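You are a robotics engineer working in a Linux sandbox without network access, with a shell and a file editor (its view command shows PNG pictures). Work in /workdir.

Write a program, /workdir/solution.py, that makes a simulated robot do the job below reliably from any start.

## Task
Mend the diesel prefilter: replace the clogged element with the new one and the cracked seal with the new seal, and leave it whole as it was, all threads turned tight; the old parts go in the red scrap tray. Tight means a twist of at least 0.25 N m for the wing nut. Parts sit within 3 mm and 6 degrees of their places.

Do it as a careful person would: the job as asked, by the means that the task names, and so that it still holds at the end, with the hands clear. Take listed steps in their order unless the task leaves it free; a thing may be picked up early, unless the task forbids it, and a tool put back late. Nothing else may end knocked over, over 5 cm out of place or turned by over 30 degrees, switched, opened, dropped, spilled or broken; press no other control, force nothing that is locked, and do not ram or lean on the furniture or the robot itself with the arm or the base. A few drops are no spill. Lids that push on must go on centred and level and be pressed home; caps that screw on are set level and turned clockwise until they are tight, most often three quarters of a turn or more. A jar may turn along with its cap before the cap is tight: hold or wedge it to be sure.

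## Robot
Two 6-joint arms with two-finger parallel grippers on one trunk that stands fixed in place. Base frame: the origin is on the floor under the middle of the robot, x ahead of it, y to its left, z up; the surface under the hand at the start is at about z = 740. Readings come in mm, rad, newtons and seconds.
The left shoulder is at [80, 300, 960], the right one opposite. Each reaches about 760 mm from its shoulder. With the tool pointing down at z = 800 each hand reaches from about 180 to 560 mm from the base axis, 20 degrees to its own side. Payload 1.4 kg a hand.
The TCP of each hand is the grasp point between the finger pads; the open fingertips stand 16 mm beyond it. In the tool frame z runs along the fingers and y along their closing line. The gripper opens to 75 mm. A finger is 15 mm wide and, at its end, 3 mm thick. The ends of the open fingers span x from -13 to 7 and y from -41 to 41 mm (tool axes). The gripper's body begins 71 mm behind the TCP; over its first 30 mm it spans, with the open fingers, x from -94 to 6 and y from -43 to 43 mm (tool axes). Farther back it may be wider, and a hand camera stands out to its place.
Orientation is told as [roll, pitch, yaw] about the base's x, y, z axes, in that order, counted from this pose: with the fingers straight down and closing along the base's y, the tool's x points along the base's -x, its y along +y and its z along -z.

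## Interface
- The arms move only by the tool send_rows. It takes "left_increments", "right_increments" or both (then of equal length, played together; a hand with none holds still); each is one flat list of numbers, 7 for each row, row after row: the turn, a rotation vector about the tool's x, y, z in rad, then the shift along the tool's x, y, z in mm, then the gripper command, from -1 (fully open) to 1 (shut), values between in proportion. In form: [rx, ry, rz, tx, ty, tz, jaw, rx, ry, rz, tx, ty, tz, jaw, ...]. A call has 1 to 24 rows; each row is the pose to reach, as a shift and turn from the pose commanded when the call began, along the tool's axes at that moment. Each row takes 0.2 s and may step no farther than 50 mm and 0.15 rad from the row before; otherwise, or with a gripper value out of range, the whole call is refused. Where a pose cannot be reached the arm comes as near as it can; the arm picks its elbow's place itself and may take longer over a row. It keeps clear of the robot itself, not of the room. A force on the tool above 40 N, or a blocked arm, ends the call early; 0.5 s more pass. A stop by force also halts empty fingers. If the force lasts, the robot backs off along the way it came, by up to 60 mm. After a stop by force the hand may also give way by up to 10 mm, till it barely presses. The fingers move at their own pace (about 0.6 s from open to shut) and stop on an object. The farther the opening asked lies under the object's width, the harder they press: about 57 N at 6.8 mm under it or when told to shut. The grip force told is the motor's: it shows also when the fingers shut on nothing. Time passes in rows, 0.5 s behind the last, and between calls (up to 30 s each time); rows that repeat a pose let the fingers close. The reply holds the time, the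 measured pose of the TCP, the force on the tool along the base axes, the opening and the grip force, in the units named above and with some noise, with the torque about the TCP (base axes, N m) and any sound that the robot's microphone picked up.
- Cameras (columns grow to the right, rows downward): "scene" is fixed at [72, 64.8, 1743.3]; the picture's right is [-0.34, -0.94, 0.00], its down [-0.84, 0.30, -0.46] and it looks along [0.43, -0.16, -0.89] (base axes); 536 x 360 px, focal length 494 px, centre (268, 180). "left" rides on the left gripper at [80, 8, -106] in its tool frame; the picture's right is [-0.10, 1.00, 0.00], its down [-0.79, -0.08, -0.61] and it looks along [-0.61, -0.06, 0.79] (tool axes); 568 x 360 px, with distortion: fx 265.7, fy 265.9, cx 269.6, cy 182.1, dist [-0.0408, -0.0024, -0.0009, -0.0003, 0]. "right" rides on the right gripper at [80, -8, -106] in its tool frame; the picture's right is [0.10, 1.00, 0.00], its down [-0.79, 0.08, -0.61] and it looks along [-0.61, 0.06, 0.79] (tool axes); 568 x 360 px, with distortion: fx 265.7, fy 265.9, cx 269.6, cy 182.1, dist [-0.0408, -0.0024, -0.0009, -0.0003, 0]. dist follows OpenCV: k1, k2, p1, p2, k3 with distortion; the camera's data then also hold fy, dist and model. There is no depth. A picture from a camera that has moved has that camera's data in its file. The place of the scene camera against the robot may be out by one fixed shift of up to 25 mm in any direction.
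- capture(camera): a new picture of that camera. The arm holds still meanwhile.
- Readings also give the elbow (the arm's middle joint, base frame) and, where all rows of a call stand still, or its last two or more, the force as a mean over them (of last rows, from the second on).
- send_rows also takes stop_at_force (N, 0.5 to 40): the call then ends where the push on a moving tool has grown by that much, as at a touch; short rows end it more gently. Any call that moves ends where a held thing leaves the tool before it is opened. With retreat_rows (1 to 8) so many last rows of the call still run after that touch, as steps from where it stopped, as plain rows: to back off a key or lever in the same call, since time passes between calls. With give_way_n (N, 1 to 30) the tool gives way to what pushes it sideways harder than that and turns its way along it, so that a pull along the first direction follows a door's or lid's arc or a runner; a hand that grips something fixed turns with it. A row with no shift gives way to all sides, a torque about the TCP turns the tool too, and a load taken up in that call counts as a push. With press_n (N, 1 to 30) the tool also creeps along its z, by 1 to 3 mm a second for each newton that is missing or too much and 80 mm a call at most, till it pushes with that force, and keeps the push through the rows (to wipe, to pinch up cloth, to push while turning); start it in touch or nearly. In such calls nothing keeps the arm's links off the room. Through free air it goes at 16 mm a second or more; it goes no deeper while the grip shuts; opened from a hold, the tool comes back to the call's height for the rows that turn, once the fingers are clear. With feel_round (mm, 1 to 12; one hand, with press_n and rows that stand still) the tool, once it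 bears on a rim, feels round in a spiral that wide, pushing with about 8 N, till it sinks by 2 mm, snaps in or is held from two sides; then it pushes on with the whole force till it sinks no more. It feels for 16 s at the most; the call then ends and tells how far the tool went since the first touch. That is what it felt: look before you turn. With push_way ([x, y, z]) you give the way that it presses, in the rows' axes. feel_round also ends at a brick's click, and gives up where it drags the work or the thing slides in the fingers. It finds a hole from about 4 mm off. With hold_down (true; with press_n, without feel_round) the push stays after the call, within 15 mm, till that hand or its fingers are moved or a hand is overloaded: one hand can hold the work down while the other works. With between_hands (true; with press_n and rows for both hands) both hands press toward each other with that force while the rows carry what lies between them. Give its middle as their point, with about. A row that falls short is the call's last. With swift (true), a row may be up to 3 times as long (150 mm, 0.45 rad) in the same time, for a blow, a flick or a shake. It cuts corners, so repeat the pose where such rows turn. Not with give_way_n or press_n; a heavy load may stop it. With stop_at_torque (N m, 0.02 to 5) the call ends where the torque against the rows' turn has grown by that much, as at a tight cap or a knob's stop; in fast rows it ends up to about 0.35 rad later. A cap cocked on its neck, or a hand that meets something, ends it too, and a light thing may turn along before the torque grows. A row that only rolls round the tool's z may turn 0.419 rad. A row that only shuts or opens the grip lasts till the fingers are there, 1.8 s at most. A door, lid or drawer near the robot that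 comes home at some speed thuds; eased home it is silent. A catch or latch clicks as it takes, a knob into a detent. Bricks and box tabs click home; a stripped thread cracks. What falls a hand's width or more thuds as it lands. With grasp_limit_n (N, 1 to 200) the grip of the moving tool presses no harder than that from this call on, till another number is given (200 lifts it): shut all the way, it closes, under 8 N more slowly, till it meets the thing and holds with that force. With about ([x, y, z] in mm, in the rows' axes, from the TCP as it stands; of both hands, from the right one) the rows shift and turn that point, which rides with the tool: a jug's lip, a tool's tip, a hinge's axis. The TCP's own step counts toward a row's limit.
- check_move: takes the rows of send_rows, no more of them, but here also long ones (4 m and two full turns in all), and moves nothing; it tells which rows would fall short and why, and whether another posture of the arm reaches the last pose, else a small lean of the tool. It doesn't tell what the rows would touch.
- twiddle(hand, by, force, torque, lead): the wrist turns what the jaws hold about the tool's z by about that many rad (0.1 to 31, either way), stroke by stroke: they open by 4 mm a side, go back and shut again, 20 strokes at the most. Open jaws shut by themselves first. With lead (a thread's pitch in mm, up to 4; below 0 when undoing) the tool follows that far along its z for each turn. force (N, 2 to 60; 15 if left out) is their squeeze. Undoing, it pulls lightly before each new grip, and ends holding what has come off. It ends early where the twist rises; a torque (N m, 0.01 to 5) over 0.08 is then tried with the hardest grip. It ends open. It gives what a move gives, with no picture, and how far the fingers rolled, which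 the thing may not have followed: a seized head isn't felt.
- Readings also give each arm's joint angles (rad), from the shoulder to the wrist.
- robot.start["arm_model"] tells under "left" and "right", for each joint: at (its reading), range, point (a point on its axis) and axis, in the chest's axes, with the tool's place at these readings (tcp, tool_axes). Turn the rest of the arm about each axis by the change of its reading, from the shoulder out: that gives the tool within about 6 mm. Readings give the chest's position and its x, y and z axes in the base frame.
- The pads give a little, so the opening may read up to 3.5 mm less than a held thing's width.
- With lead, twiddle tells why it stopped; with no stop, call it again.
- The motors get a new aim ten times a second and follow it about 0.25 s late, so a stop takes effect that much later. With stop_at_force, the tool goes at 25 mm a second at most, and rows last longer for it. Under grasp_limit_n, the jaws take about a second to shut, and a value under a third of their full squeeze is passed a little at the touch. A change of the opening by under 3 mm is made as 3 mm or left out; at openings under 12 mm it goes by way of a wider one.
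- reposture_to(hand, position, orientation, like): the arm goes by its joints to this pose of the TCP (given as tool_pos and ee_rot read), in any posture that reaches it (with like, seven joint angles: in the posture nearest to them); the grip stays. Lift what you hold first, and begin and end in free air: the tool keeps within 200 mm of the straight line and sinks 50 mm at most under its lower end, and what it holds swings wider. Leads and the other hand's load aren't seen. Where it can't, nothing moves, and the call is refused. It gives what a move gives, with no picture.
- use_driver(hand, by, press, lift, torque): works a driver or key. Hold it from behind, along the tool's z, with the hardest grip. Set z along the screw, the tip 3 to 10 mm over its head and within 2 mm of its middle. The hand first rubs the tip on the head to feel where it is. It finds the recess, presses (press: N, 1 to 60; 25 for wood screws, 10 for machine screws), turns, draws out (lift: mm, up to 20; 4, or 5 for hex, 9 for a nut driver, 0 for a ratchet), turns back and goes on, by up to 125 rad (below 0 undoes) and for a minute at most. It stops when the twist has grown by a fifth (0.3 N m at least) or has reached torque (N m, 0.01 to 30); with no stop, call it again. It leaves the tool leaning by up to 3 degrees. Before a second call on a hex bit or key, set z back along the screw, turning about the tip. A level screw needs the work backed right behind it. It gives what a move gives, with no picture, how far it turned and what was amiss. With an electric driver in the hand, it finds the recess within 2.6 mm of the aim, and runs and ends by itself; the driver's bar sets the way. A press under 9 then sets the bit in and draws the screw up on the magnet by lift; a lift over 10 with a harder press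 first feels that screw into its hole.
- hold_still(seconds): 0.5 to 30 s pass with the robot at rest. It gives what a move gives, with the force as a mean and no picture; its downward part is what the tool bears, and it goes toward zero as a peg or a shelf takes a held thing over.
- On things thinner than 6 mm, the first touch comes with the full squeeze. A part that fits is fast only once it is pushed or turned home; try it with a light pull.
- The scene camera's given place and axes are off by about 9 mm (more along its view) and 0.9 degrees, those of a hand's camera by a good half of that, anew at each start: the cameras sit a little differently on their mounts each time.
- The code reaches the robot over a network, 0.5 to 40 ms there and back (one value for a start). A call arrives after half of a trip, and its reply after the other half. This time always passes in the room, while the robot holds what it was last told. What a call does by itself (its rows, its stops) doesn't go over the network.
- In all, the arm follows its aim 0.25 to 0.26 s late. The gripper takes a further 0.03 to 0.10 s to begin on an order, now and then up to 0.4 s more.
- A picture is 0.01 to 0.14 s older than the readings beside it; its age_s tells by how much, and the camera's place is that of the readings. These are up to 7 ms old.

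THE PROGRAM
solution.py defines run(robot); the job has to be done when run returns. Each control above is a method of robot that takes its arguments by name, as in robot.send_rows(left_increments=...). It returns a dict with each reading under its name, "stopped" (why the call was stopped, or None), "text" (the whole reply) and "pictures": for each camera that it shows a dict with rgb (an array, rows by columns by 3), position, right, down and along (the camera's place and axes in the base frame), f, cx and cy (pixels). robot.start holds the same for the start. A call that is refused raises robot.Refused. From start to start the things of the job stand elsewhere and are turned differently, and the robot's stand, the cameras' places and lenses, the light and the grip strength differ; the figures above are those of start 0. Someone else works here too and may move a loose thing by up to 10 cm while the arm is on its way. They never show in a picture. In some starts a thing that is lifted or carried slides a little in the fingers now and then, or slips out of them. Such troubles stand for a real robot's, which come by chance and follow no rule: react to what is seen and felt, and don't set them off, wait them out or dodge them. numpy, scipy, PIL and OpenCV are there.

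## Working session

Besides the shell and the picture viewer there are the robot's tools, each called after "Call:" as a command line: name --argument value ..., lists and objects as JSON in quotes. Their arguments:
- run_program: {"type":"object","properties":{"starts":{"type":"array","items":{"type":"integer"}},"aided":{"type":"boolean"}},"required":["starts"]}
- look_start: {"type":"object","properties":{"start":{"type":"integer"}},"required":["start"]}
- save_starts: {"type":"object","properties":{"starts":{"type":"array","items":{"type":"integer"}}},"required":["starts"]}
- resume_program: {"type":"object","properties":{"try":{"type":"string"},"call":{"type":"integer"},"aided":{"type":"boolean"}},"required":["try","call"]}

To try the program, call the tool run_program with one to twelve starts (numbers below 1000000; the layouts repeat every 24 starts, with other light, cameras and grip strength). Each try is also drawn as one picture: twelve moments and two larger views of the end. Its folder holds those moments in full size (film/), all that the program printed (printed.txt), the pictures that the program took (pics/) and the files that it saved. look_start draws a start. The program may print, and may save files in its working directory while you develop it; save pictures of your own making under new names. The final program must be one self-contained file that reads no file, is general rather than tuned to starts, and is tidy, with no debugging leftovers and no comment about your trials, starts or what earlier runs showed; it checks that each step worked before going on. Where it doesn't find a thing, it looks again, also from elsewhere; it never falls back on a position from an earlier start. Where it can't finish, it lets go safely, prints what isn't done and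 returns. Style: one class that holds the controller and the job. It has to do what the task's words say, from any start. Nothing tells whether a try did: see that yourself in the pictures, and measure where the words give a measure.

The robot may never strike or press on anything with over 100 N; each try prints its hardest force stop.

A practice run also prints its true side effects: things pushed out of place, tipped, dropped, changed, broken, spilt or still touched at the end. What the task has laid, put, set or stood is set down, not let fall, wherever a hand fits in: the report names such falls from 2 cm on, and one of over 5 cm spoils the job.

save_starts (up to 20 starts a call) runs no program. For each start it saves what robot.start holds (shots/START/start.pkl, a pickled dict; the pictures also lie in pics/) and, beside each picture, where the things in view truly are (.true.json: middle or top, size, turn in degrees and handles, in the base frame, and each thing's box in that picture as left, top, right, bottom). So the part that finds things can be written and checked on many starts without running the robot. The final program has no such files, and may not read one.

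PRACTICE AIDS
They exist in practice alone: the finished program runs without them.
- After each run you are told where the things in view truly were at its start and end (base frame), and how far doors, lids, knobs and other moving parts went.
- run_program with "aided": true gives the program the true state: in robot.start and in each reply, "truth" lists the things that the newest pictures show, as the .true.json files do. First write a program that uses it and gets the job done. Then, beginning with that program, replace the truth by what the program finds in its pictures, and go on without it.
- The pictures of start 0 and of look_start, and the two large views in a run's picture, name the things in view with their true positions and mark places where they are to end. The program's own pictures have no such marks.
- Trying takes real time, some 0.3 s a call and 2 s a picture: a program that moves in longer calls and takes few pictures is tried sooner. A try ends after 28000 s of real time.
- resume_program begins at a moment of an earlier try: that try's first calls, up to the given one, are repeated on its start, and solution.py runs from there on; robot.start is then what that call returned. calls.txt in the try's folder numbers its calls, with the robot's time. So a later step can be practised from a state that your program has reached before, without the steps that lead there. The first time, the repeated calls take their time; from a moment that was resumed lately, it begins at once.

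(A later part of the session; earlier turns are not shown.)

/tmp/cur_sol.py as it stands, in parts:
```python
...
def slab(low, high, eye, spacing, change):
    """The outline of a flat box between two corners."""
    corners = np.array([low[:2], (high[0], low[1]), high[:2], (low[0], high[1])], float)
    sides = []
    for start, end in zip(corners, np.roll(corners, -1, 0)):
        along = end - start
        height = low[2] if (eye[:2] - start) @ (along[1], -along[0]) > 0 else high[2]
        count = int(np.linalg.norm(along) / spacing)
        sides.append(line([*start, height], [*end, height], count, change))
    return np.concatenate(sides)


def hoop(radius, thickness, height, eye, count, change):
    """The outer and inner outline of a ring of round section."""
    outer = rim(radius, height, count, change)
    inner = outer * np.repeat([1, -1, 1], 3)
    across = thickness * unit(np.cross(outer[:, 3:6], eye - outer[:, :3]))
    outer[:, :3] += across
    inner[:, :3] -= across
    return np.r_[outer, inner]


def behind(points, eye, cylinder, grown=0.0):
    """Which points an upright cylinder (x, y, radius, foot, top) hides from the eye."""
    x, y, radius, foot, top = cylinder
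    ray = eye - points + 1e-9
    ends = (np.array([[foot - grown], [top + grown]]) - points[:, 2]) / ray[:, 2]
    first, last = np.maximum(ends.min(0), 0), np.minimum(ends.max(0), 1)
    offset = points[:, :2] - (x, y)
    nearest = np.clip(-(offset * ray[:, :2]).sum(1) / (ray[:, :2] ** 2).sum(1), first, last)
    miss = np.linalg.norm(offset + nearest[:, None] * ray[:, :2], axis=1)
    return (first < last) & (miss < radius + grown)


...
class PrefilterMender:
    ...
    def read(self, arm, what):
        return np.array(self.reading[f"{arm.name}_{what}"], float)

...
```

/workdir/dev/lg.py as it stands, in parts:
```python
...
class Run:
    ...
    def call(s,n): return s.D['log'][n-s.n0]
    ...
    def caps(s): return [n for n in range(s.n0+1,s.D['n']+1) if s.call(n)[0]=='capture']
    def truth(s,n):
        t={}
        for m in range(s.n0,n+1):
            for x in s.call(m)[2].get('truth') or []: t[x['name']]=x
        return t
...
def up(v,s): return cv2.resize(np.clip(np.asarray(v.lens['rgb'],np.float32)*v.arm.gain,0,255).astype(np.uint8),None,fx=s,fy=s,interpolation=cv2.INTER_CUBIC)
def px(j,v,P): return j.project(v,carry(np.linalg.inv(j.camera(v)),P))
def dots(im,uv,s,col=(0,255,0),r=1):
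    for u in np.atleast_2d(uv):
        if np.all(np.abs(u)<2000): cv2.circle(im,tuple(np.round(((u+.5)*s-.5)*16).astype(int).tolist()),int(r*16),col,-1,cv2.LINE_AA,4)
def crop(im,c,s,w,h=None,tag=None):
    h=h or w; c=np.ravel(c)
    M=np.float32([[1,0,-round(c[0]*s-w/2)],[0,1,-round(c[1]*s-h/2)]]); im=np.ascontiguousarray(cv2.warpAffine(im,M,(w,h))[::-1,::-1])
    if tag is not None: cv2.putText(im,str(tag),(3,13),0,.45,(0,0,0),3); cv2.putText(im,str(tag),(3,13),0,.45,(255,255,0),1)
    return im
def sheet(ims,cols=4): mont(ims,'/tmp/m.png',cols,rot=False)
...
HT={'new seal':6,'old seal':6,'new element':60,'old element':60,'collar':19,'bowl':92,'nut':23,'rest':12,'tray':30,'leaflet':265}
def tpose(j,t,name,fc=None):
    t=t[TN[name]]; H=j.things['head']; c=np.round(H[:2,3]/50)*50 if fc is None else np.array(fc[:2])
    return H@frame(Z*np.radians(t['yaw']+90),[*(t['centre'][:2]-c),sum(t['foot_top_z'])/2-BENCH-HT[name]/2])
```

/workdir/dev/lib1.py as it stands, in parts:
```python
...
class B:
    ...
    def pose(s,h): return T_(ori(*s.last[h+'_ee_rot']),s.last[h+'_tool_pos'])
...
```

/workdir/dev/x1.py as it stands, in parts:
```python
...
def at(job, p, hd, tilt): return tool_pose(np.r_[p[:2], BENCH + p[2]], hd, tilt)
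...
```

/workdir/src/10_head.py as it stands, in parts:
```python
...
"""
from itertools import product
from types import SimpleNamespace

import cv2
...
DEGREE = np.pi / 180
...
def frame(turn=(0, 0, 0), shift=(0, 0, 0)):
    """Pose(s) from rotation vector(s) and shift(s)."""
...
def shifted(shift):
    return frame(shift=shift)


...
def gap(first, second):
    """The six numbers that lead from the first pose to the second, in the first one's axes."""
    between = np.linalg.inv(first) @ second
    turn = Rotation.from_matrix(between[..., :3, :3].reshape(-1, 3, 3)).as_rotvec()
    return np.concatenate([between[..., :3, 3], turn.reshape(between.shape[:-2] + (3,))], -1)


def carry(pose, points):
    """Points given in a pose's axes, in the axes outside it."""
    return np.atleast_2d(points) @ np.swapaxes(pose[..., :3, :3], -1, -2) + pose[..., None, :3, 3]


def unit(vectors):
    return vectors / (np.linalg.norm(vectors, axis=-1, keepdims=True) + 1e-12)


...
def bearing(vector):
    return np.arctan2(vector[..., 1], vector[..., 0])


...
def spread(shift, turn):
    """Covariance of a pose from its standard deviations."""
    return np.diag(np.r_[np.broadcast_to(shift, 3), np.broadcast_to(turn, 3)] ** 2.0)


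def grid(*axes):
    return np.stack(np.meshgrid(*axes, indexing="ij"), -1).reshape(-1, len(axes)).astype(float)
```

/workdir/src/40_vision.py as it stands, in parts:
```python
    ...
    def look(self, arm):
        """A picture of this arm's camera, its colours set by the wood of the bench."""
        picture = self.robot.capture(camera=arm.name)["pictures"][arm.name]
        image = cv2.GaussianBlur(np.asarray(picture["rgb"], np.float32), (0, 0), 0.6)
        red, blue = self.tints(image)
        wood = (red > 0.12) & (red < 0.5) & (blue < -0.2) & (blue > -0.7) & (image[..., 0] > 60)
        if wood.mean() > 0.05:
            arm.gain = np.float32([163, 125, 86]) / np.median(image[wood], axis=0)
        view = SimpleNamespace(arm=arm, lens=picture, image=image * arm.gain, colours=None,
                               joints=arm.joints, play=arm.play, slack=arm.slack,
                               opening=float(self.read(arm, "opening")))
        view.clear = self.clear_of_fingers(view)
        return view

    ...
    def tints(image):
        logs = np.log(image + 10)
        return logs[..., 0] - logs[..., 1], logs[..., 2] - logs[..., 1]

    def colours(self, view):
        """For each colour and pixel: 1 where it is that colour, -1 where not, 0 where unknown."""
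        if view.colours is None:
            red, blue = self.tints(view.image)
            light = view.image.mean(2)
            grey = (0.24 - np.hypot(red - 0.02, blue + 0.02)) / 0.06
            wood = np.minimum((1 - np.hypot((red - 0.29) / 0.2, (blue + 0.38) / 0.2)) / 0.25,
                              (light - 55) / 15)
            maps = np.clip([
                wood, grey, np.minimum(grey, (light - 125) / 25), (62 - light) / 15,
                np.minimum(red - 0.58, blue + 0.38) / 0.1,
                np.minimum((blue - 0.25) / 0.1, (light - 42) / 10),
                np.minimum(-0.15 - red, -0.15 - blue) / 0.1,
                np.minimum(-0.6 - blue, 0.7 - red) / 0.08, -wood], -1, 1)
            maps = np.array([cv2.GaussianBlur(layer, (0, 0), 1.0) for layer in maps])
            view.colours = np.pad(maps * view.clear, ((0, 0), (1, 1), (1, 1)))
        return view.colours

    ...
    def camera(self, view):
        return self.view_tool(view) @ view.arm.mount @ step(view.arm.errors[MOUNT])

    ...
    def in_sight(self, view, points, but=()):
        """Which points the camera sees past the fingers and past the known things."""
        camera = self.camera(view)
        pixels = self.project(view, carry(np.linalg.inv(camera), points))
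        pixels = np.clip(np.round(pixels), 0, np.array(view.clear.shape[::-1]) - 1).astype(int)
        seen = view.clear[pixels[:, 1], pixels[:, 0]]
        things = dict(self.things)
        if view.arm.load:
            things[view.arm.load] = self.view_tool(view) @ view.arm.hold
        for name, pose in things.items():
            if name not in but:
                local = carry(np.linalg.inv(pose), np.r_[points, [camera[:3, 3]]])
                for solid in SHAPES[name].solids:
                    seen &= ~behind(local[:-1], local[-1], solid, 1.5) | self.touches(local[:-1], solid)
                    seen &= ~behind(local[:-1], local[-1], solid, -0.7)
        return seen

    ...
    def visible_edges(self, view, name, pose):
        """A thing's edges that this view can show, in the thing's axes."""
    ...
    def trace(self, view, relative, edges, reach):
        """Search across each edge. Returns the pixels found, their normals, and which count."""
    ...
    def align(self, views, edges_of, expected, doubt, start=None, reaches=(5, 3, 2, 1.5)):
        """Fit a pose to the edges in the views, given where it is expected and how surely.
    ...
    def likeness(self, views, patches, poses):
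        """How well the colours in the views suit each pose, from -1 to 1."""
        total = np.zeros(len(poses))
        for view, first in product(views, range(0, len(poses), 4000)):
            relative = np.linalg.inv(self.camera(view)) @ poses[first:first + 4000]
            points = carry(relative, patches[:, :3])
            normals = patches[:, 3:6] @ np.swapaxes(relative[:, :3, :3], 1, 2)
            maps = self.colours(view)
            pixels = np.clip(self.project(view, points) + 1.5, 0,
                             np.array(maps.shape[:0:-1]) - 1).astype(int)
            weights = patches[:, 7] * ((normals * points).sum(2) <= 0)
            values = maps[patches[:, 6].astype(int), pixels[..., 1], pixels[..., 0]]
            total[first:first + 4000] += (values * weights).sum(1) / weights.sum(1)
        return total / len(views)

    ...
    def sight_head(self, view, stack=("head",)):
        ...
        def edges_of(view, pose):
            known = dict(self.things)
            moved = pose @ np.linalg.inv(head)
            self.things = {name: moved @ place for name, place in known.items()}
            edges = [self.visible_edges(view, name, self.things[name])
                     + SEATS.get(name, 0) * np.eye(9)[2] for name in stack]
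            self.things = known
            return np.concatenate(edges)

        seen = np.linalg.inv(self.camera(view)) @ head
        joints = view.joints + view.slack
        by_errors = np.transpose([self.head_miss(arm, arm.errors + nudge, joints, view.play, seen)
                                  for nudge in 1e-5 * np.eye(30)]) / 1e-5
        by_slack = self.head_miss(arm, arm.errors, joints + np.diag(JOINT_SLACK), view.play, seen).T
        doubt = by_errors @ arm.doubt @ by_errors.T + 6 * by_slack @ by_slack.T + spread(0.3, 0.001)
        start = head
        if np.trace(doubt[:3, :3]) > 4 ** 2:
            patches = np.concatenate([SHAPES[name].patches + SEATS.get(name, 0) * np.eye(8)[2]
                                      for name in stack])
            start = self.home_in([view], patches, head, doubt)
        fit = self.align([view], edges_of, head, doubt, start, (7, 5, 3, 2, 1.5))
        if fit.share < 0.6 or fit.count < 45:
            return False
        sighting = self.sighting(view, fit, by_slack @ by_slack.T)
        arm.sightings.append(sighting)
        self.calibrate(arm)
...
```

View /tmp/m.png

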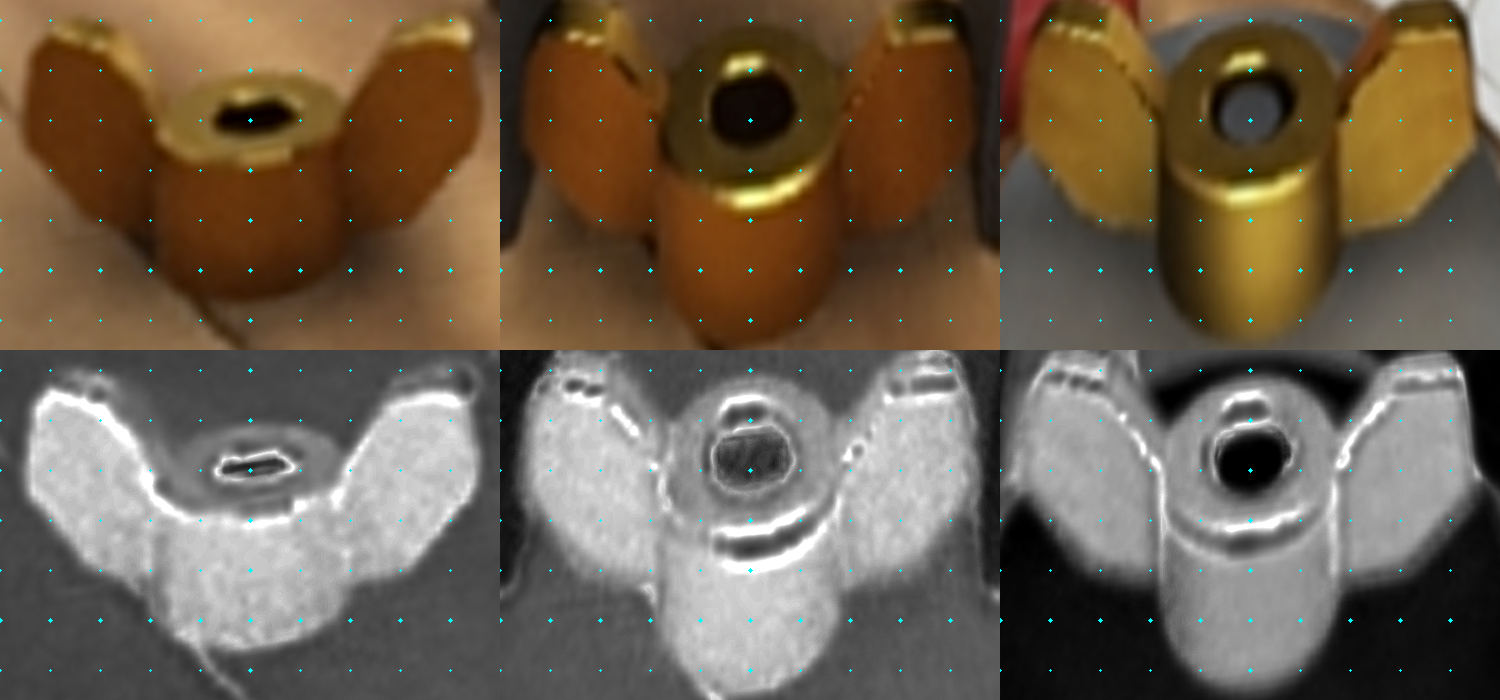

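```bash
cd /workdir; cp -r src src_old
cat > src/20_shapes.py <<'E'


# ---------------------------------------------------------------- shapes
# An edge is a row of ten numbers: point, direction, and the change in red, green, blue and
# saturation that is expected when it is crossed from left to right (all zero: any change).

BRIGHTER = np.array([0.33, 0.34, 0.33, 0])
WARMER = np.array([0.8, 0.2, -1, 0])
REDDER = np.array([1.0, -1, 0, 0])
PALER = np.array([0.0, 0, 0, -1])
ANY = np.zeros(4)
WOOD, GREY, WHITE, DARK, RED, BLUE, GREEN, YELLOW = range(8)
FACING, BESIDE = 0, 1


def line(start, end, count, change):
    start, end = np.asarray(start, float), np.asarray(end, float)
    points = start + np.outer((np.arange(count) + 0.7) / (count + 0.4), end - start)
    return np.c_[points, np.tile(np.r_[unit(end - start), change], (count, 1))]


def circle(radius, height, count, centre=(0, 0)):
    angle = (np.arange(count) + 0.5) * 2 * np.pi / count
    return np.c_[centre[0] + radius * np.cos(angle), centre[1] + radius * np.sin(angle),
                 np.full(count, height)]


def rim(radius, height, count, change, centre=(0, 0)):
    return np.c_[circle(radius, height, count, centre), np.cross(Z, circle(1, 0, count)),
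                 np.tile(change, (count, 1))]


def around(edges, inside, eye):
    """The edges, directed so that the eye has the point inside on their left."""
    points, directions = edges[:, :3], edges[:, 3:6]
    sense = np.sign((np.cross(directions, eye - points) * (points - inside)).sum(1))
    return np.c_[points, directions * sense[:, None], edges[:, 6:]]


def drum(radius, foot, top, eye, change):
    """The outline of an upright cylinder."""
    edges = []
    for height, open_end in ((foot, eye[2] < foot), (top, eye[2] > top)):
        end = rim(radius, height, int(12 + 1.5 * radius), change)
        edges.append(end[(end[:, :2] @ eye[:2] > radius ** 2) != open_end])
    half = np.arccos(min(1.0, radius / (np.hypot(*eye[:2]) + 1e-9)))
    if half > 0.6:
        for angle in bearing(eye) + np.array([half, -half]):
            side = radius * np.array([np.cos(angle), np.sin(angle)])
            edges.append(line([*side, foot], [*side, top], int((top - foot) / 4.5), change))
    return around(np.concatenate(edges), Z * (foot + top) / 2, eye)


def bore(radius, foot, top, eye, change):
    """The mouth of a hole, at the end that is turned to the eye."""
    height = top if eye[2] > top else foot
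    edges = around(rim(radius, height, 14, change), Z * height, eye)
    return edges if abs(unit(eye - Z * (foot + top) / 2)[2]) > 0.45 else edges[:0]


def slab(low, high, eye, spacing, change):
    """The outline of a flat box between two corners."""
    corners = np.array([low[:2], (high[0], low[1]), high[:2], (low[0], high[1])], float)
    sides = []
    for start, end in zip(corners, np.roll(corners, -1, 0)):
        along = end - start
        height = low[2] if (eye[:2] - start) @ (along[1], -along[0]) > 0 else high[2]
        count = int(np.linalg.norm(along) / spacing)
        sides.append(line([*start, height], [*end, height], count, change))
    return np.concatenate(sides)


def hoop(radius, thickness, height, eye, change):
    """The outer and inner outline of a ring of round section."""
    outer = rim(radius, height, 40, change)
    points, directions = outer[:, :3], outer[:, 3:6]
    across = thickness * unit(np.cross(directions, eye - points))
    return np.r_[np.c_[points + across, directions, outer[:, 6:]],
                 np.c_[points - across, -directions, outer[:, 6:]]]


def behind(points, eye, cylinder, grown=0.0):
    """Which points an upright cylinder (x, y, radius, foot, top) hides from the eye."""
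    x, y, radius, foot, top = cylinder
    ray = eye - points + 1e-9
    ends = (np.array([[foot - grown], [top + grown]]) - points[:, 2]) / ray[:, 2]
    first, last = np.maximum(ends.min(0), 0), np.minimum(ends.max(0), 1)
    offset = points[:, :2] - (x, y)
    nearest = np.clip(-(offset * ray[:, :2]).sum(1) / (ray[:, :2] ** 2).sum(1), first, last)
    miss = np.linalg.norm(offset + nearest[:, None] * ray[:, :2], axis=1)
    return (first < last) & (miss < radius + grown)


def distance(shape, points):
    """How far points, given in a thing's axes, lie outside its cylinders and boxes."""
    def outside(*excess):
        return (np.sqrt(sum(np.maximum(part, 0) ** 2 for part in excess))
                + np.minimum(np.max(excess, axis=0), 0))

    x, y, z = points.T
    return np.min(
        [outside(np.hypot(x - at_x, y - at_y) - radius, np.maximum(foot - z, z - top))
         for at_x, at_y, radius, foot, top in shape.cylinders]
        + [outside(*(np.abs(carry(np.linalg.inv(middle), points)) - half).T)
           for middle, half in shape.boxes], axis=0)


def box(low, high, pose=np.eye(4)):
    """A box between two corners, as the pose of its middle and its half sizes."""
    return pose @ shifted(np.add(low, high) / 2), np.subtract(high, low) / 2


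def skin(low, high, spacing):
    """Points on the faces of a box."""
    points = grid(*(np.linspace(a, b, int((b - a) / spacing) + 2) for a, b in zip(low, high)))
    return points[((points == low) | (points == high)).any(1)]


def patch(points, colour, weight, normals=(0, 0, 0), kind=FACING):
    """Where a colour is expected or, with a negative weight, not expected.

    A point counts where its normal faces the eye (zero: always) or, if it lies beside
    the thing, where its normal stands across the view.
    """
    points = np.atleast_2d(points)
    return np.c_[points, np.broadcast_to(normals, points.shape),
                 np.tile([colour, weight / len(points), kind], (len(points), 1))]


def mantle(radius, heights, colour, weight, kind=FACING):
    """Patches round an upright cylinder."""
    return np.concatenate([patch(circle(radius, height, 12), colour, weight / len(heights),
                                 circle(1, 0, 12), kind) for height in heights])


def lid(radius, height, sense, colour, weight):
    """Patches on a cylinder's end: its colour inside the rim, and another one outside."""
    return np.concatenate([patch(circle(0.6 * radius, height, 5), colour, weight / 4, sense * Z),
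                           patch(circle(radius - 2.5, height, 9), colour, weight / 2, sense * Z),
                           patch(circle(radius + 5, height, 9), colour, -weight / 2, sense * Z)])
E
cat > src/25_parts.py <<'E'


# ---------------------------------------------------------------- the gripper

FINGER_OUTLINE = np.array([
    (6.4, 20.5, -46), (6.1, 13.3, -28), (5.2, 7.3, -11), (5.2, 5.5, 0), (5.05, 2.7, 15.5),
    (4.5, 1.6, 16), (4.5, 0.25, 16), (-6.5, 0.25, 15.8), (-15.7, 0.1, 5), (-28.6, 0.75, -10),
    (-48.3, 2.1, -32)])
FINGERTIP = 16.0


def finger_edges(opening):
    edges = []
    for side in (1, -1):
        outline = (FINGER_OUTLINE + Y * opening / 2) * (1, side, 1)
        edges += [line(a, b, 4, side * BRIGHTER) for a, b in zip(outline, outline[1:])]
    return np.concatenate(edges)


def gripper_balls(opening):
    """Balls (x, y, z, radius) in the tool's axes that stand for fingers, rail, camera and wrist."""
    front, back = FINGER_OUTLINE[:5], FINGER_OUTLINE[:6:-1]
    finger = []
    for z in (16, 12, 7, 1, -6, -14, -22, -30, -38, -46):
        last, first = np.interp(z, front[:, 2], front[:, 0]), np.interp(z, back[:, 2], back[:, 0])
        first -= max(0, back[0, 2] - z)
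        thickness = np.interp(z, front[:, 2], front[:, 1])
        for share in np.linspace(0, 1, int((last - first) / 11) + 2):
            x = first + share * (last - first)
            finger += [(x, opening / 2, z), (x, opening / 2 + thickness * (0.5 + share / 2), z)]
    half = max(58, opening / 2 + 31)
    points = np.r_[finger, np.multiply(finger, (1, -1, 1)),
                   grid(np.linspace(-94, 7, 10), np.linspace(-half, half, 13), [-55]),
                   grid([-94, 7], np.linspace(-half, half, 13), [-72, -90]),
                   grid(np.linspace(-80, -7, 5), [-half, half], [-72, -90])]
    return np.r_[np.c_[points, np.zeros(len(points))],
                 grid([-45], [0], [-110, -140], [32]), grid([-45], [0], [-180, -220], [45]),
                 grid([5, 25, 45, 65], [-10, 10], [-123], [7]), grid([85], [-14, 14], [-120], [20])]


# ---------------------------------------------------------------- the things
# Each thing's origin is in the middle of its foot, with z up as it stands in the filter.

SEAL_RADIUS = 25.7
SPIGOT_TOP, STUD_TOP = 63.0, 161.0
PITCH = 1.25
WING = np.array([(9.5, 3.6), (14.5, 4.5), (22.6, 12), (21.7, 22.3), (14.5, 22.5), (9.5, 15.2)])
SEATS = {"old seal": 50, "new seal": 50, "old element": 63, "new element": 63,
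         "collar": 123, "bowl": 56, "nut": 148}


@dataclass
class Shape:
    """What a thing looks like, what room it takes, and how it can lie on the bench."""

    edges: Callable
    patches: list
    colour: int
    middle: tuple
    cylinders: list = ()
    boxes: list = ()
    rests: list = (np.eye(4),)
    symmetry: float = 0.0
    stride: float = 6.0

    def __post_init__(self):
        self.patches = np.concatenate(self.patches)


def head_edges(eye):
    washers = [rim(7.95, 10, 10, -BRIGHTER, centre) for centre in product((-37, 37), (-62, 62))]
    return np.concatenate([
        slab((-49.5, -74.55, 3.2), (49.5, 74.55, 7.4), eye, 5, WARMER),
        slab((-47.95, -45.1, 9.1), (-36.15, 45.1, 9.1), eye, 3.9, -BRIGHTER),
        rim(33.6, 34, 16, ANY), *washers])


def nut_edges(eye):
    hub = drum(9.1, 0.3, 13.6, eye, PALER)
    edges = [hub[np.abs(hub[:, 0]) > 4], bore(4.5, 0, 13.8, eye, BRIGHTER)]
    for side in (1, -1):
        corners = np.c_[np.zeros(len(WING)), WING * (side, 1)]
        for start, end in zip(corners, corners[1:]):
            in_view = side * np.cross(end - start, X) @ (eye - start) > 0
            face = 2.1 * X * np.sign(eye[0]) * (-1 if in_view else 1)
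            edge = line(start + face, end + face, int(np.linalg.norm(end - start) / 2), PALER)
            edges.append(around(edge, corners.mean(0), eye))
    return np.concatenate(edges)


def collar_edges(eye):
    return np.r_[drum(16.9, 0.3, 2.7, eye, ANY), drum(11.9, 3, 19, eye, ANY),
                 bore(6.3, 0, 19, eye, BRIGHTER)]


def bowl_edges(eye):
    top = rim(27.4, 91.7, 48, ANY)
    return np.r_[drum(27.75, 83, 91.8, eye, ANY), bore(4.6, 83, 92, eye, ANY),
                 top[top[:, :2] @ unit(eye[:2]) > 12]]


def leaflet_edges(eye):
    left, right = carry(LEAFLET_FACE, [(0, 210, 0), (0, 210, 200), (0, -210, 0), (0, -210, 200)]
                        ).reshape(2, 2, 3)
    return np.r_[line(left[1], left[0], 12, -PALER), line(left[0], right[0], 40, -PALER),
                 line(right[0], right[1], 12, -PALER)]


def lying(height, middle, pitch=np.pi / 2):
    """The pose of a thing that has fallen over, with the middle of its axis at this height."""
    return frame(pitch * Y, height * Z) @ shifted(-middle * Z)


def element(caps, pleats):
    def edges(eye):
        end = rim(20.2, 59.5 if eye[2] > 30 else 0.5, 40, ANY)
        return np.r_[drum(20.2, 0.3, 59.7, eye, ANY), bore(6.15, 0, 60, eye, BRIGHTER),
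                     end[end[:, :2] @ unit(eye[:2]) > 9]]

    return Shape(
        edges, [lid(20, 60, 1, caps, 1), lid(20, 0, -1, caps, 1),
                mantle(20, (9, 30, 51), pleats, 2), mantle(26, (10, 30, 50), pleats, -3, BESIDE),
                patch([(0, 0, -9), (0, 0, 69)], pleats, -0.4, [-Z, Z], BESIDE)],
        pleats, (0, 0, 30), cylinders=[(0, 0, 20.3, 0, 60)], rests=[np.eye(4), lying(20.3, 30)])


def seal(colour, change, rests):
    return Shape(
        lambda eye: hoop(SEAL_RADIUS, 3.2, 3, eye, change),
        [patch(circle(SEAL_RADIUS, 3, 24), colour, 2), patch(circle(15, 3, 8), colour, -0.5),
         patch(circle(35, 3, 12), colour, -0.5)],
        colour, (0, 0, 3), cylinders=[(*at[:2], 3.5, 0, 6) for at in circle(SEAL_RADIUS, 0, 20)],
        rests=rests, stride=4)


LEAFLET_FACE = frame(30 * DEGREE * Y, -96 * X)
SHAPES = {
    "head": Shape(
        head_edges,
        [patch(grid([-2, 2], [-68, -63], [23]), BLUE, 2, unit(0.6 * Z - Y)),
         patch(grid([-2, 2], [63, 68], [23]), RED, 2, unit(0.6 * Z + Y)),
         patch(grid([-42], [-42, 42], [9]), WHITE, 0.5),
         patch(grid([-44, -30, 22, 44], [-69, -50, 50, 69], [8]), GREY, 3),
         patch(grid([-58, 58], [-66, -40, 40, 66], [4]), WOOD, 1.5),
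         patch(grid([-42, -25, 25, 42], [-83, 83], [4]), WOOD, 1.5)],
        GREY, (0, 0, 4), symmetry=2 * np.pi, stride=9, boxes=[box((-50, -75, 0), (50, 75, 9))],
        cylinders=[(0, 0, 33.6, 8, 34), (0, 0, 27, 34, 50), (0, 0, 22, 50, SPIGOT_TOP),
                   (0, 0, 5.5, SPIGOT_TOP, 135), (0, 0, 4, 135, STUD_TOP)]
        + [(0, y, 9.5, 12, 30) for y in (-66, -54, -41, 41, 54, 66)]),
    "nut": Shape(
        nut_edges,
        [patch(grid([0], [-19, -14, 14, 19], [12, 18]), YELLOW, 2), mantle(8, [6], YELLOW, 2),
         patch(grid([0], [-29, 29], [8, 18]), YELLOW, -0.8), mantle(15, [2], YELLOW, -1, BESIDE),
         patch(grid([-16, 16], [-19, 19], [14]), YELLOW, -0.8)],
        YELLOW, (0, 0, 7), symmetry=np.pi, stride=4,
        cylinders=[(0, 0, 9.3, 0, 14)] + [(0, y, 2.5, 8, 23) for y in (-20, -16, -12, 12, 16, 20)]),
    "collar": Shape(
        collar_edges,
        [patch(circle(9.5, 19, 8), WHITE, 1), patch(circle(14, 2, 10), GREY, 1),
         patch(circle(23, 1, 12), GREY, -1.5), patch([0, 0, 19], WHITE, -0.2, Z)],
        GREY, (0, 0, 7), cylinders=[(0, 0, 17, 0, 3), (0, 0, 12, 3, 19)], stride=4),
    "bowl": Shape(
        bowl_edges, [lid(29, 89, 1, GREY, 2), mantle(27, [87], GREY, 0.5),
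                     mantle(27, (20, 60), GREY, -0.5)],
        GREY, (0, 0, 86), cylinders=[(0, 0, 27.8, 0, 92)]),
    "old element": element(DARK, DARK),
    "new element": element(GREY, YELLOW),
    "old seal": seal(DARK, BRIGHTER, [np.eye(4)]),
    "new seal": seal(GREEN, REDDER, [np.eye(4), shifted(12 * Z)]),
    "rest": Shape(
        lambda eye: slab((-15.8, -39.8, 12), (15.8, 39.8, 12), eye, 3, -BRIGHTER),
        [patch(grid([-10, 10], [-35, 0, 35], [12]), WOOD, 1)],
        WOOD, (0, 0, 12), symmetry=np.pi, boxes=[box((-16, -40, 0), (16, 40, 12))]),
    "tray": Shape(
        lambda eye: slab((-65, -95, 1), (65, 95, 30), eye, 9, -REDDER),
        [patch(skin((-58, -88, 16), (58, 88, 16), 40), RED, 1),
         patch(grid([-82, 82], [-80, -30, 30, 80], [15]), RED, -0.5),
         patch(grid([-50, 0, 50], [-112, 112], [15]), RED, -0.5)],
        RED, (0, 0, 4), symmetry=np.pi, stride=12,
        boxes=[box((-65, -95, 0), (65, 95, 4)), box((-65, -95, 0), (-62, 95, 30)),
               box((62, -95, 0), (65, 95, 30)), box((-65, -95, 0), (65, -92, 30)),
               box((-65, 92, 0), (65, 95, 30))]),
    "leaflet": Shape(
        leaflet_edges,
        [patch(carry(LEAFLET_FACE, grid([0], np.linspace(-204, 204, 12), [6, 130])), GREY, 2),
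         patch(carry(LEAFLET_FACE, grid([0], [-204, 204], [30, 60, 90])), WHITE, 1),
         patch(carry(LEAFLET_FACE, grid([0], [-222, 222], [40, 70, 100])), WHITE, -1),
         patch(grid([-106], np.linspace(-200, 200, 12), [0]), WOOD, 1.5)],
        GREY, (-60, 0, 62), symmetry=2 * np.pi, stride=16,
        boxes=[box((0, -210, 0), (200, 210, 306), LEAFLET_FACE)]),
}
E
python3 - <<'E'
s=open('/workdir/src/10_head.py').read()
s=s.replace("from itertools import product\nfrom types import SimpleNamespace\n","from dataclasses import dataclass\nfrom itertools import product\nfrom types import SimpleNamespace\nfrom typing import Callable\n")
open('/workdir/src/10_head.py','w').write(s)
s=open('/workdir/src/40_vision.py').read()
s=s.replace("""        view = SimpleNamespace(arm=arm, lens=picture, image=image * arm.gain, colours=None,
""","""        image = image * arm.gain
        red, blue = self.tints(image)
        view = SimpleNamespace(arm=arm, lens=picture, image=np.dstack([image, 25 * red - 50 * blue]), colours=None,
""")
s=s.replace("light = view.image.mean(2)","light = view.image[..., :3].mean(2)").replace("np.minimum(-0.6 - blue, 0.7 - red) / 0.08, -wood]","(-0.62 - blue) / 0.08]")
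s=s.replace(".solids:",".cylinders:").replace("np.eye(9)[2]","np.eye(10)[2]").replace("np.eye(8)[2]","np.eye(9)[2]")
s=s.replace("""            weights = patches[:, 7] * ((normals * points).sum(2) <= 0)
""","""            slant = (normals * unit(points)).sum(2)
            weights = patches[:, 7] * np.where(patches[:, 8] == BESIDE, abs(slant) < 0.27, slant <= 0)
""").replace("/ weights.sum(1)\n        return total","/ np.abs(weights).sum(1)\n        return total")
open('/workdir/src/40_vision.py','w').write(s)
E
cat > dev/v1.py <<'E'
# fit parts from truth start, show overlays and mean residuals
import sys; sys.path.insert(0,'/workdir/dev')
from lg import *
ims=[]
for run,ns,name in [('011',(91,93,95),'nut'),('032',(388,),'nut'),('036',(453,),'nut'),('012',(141,143),'collar'),('033',(337,353),'collar'),('012',(174,),'old seal'),('029',(240,),'new seal'),('029',(240,),'rest'),('012',(169,),'old element'),('032',(307,315),'new element'),('032',(363,368),'bowl'),('011',(118,120),'bowl'),('037_start107',(72,),'tray')]:
    r=Run(run)
    for n in ns:
        n=min(r.caps(),key=lambda m:abs(m-n)+50*(r.call(m)[1]['camera']=='left')*(name!='tray'))
        j,v=r.view(n); t=r.truth(n); P=tpose(j,t,name,t['filter bowl']['centre'] if name=='tray' else None); j.things={'head':j.things['head']}
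        f=j.align([v],lambda v,p:j.visible_edges(v,name,p),P,spread((4,4,1),(.02,.02,.1)))
        E=j.visible_edges(v,name,f.pose); rel=np.linalg.inv(j.camera(v))@f.pose; pix,nor,good=j.trace(v,rel,E,2); uv=px(j,v,carry(f.pose,E[:,:3])); res=((pix-uv)*nor).sum(1)
        print(run,n,name,'share %.2f'%f.share,f.count,'like %.2f'%j.likeness([v],SHAPES[name].patches,f.pose[None])[0],gap(P,f.pose)[:3],np.degrees(gap(P,f.pose)[3:]),'res %.2f'%np.median(res[good]))
        c=carry(P,[0,0,HT[name]/2]); d=np.linalg.norm(c-j.camera(v)[:3,3]); s=d/266*300/{'nut':60,'collar':55,'bowl':130,'tray':280}.get(name,90)
        im=up(v,s); ok=good&(abs(res)<.9); dots(im,uv[ok],s,(0,255,255),1.2); dots(im,uv[~ok],s,(255,0,255),1.2)
        ims.append(crop(im,px(j,v,c),s,300,tag=f'{run}/{n}'))
sheet(ims,5)
E
python3 dev/v1.py
```

```text
011 91 nut share 0.91 58 like 0.94 [-2.43 -0.6  -0.04] [ 0.03 -0.14  0.52] res 0.01
011 93 nut share 0.81 51 like 0.77 [-3.66 -0.55  0.61] [-0.15 -0.09 -0.33] res 0.01
011 95 nut share 0.68 46 like 0.88 [-2.25 -1.83  0.17] [-0.01  0.14  1.25] res -0.01
032 388 nut share 0.91 43 like 0.70 [-1.95  0.45  0.31] [-0.05 -0.24  0.24] res -0.12
036 453 nut share 0.84 52 like 0.77 [-2.24 -0.68  0.04] [-0.21  0.35  0.86] res -0.11
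012 141 collar share 0.91 70 like 0.88 [ 1.08  2.21 -0.64] [ 0.53 -0.25  0.  ] res -0.08
012 143 collar share 0.82 62 like 0.82 [ 2.32  2.73 -0.39] [-0.1  -0.06  0.  ] res -0.01
033 337 collar share 0.85 46 like 0.11 [-0.11  1.01  0.58] [ 0.01 -0.23 -0.  ] res 0.08
033 353 collar share 0.82 54 like 0.57 [ 1.54  0.83 -0.07] [ 0.07 -0.27 -0.  ] res 0.02
012 174 old seal share 0.97 60 like 0.69 [-0.29  0.18  0.77] [ 0.12  0.11 -0.01] res 0.13
029 241 new seal share 0.88 60 like 0.84 [ 0.11 -0.02  2.29] [-0.6  -0.8  -0.01] res -0.20
029 241 rest share 0.84 51 like 0.83 [0.19 0.03 0.71] [-0.19  0.26 -0.13] res -0.00
012 169 old element share 0.97 93 like 0.82 [-0.1  -0.39  0.79] [ 0.21 -0.54 -0.  ] res 0.13
032 307 new element share 0.89 85 like 0.76 [ 0.24 -1.93 -0.76] [-0.83  1.57  0.  ] res 0.02
032 315 new element share 0.86 62 like 0.59 [-2.77 -1.94  0.04] [-1.26  1.6  -0.  ] res 0.13
032 363 bowl share 0.88 51 like 0.49 [1.54 0.39 0.63] [ 0.29 -0.78 -0.  ] res -0.00
032 368 bowl share 0.97 56 like 0.42 [1.15 0.99 0.49] [ 0.35 -0.89 -0.  ] res 0.04
011 118 bowl share 0.88 76 like 0.91 [1.44 2.26 0.62] [ 0.89 -0.6  -0.  ] res 0.03
011 120 bowl share 0.95 82 like 0.70 [0.23 0.97 1.4 ] [ 0.27 -0.45 -0.  ] res 0.01
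037_start107 72 tray share 0.77 47 like 0.84 [ 0.48  3.03 -0.47] [ 0.37 -0.06  0.08] res -0.02/tmp/cur_sol.py:682: RuntimeWarning: invalid value encountered in log
  logs = np.log(image + 10)
```

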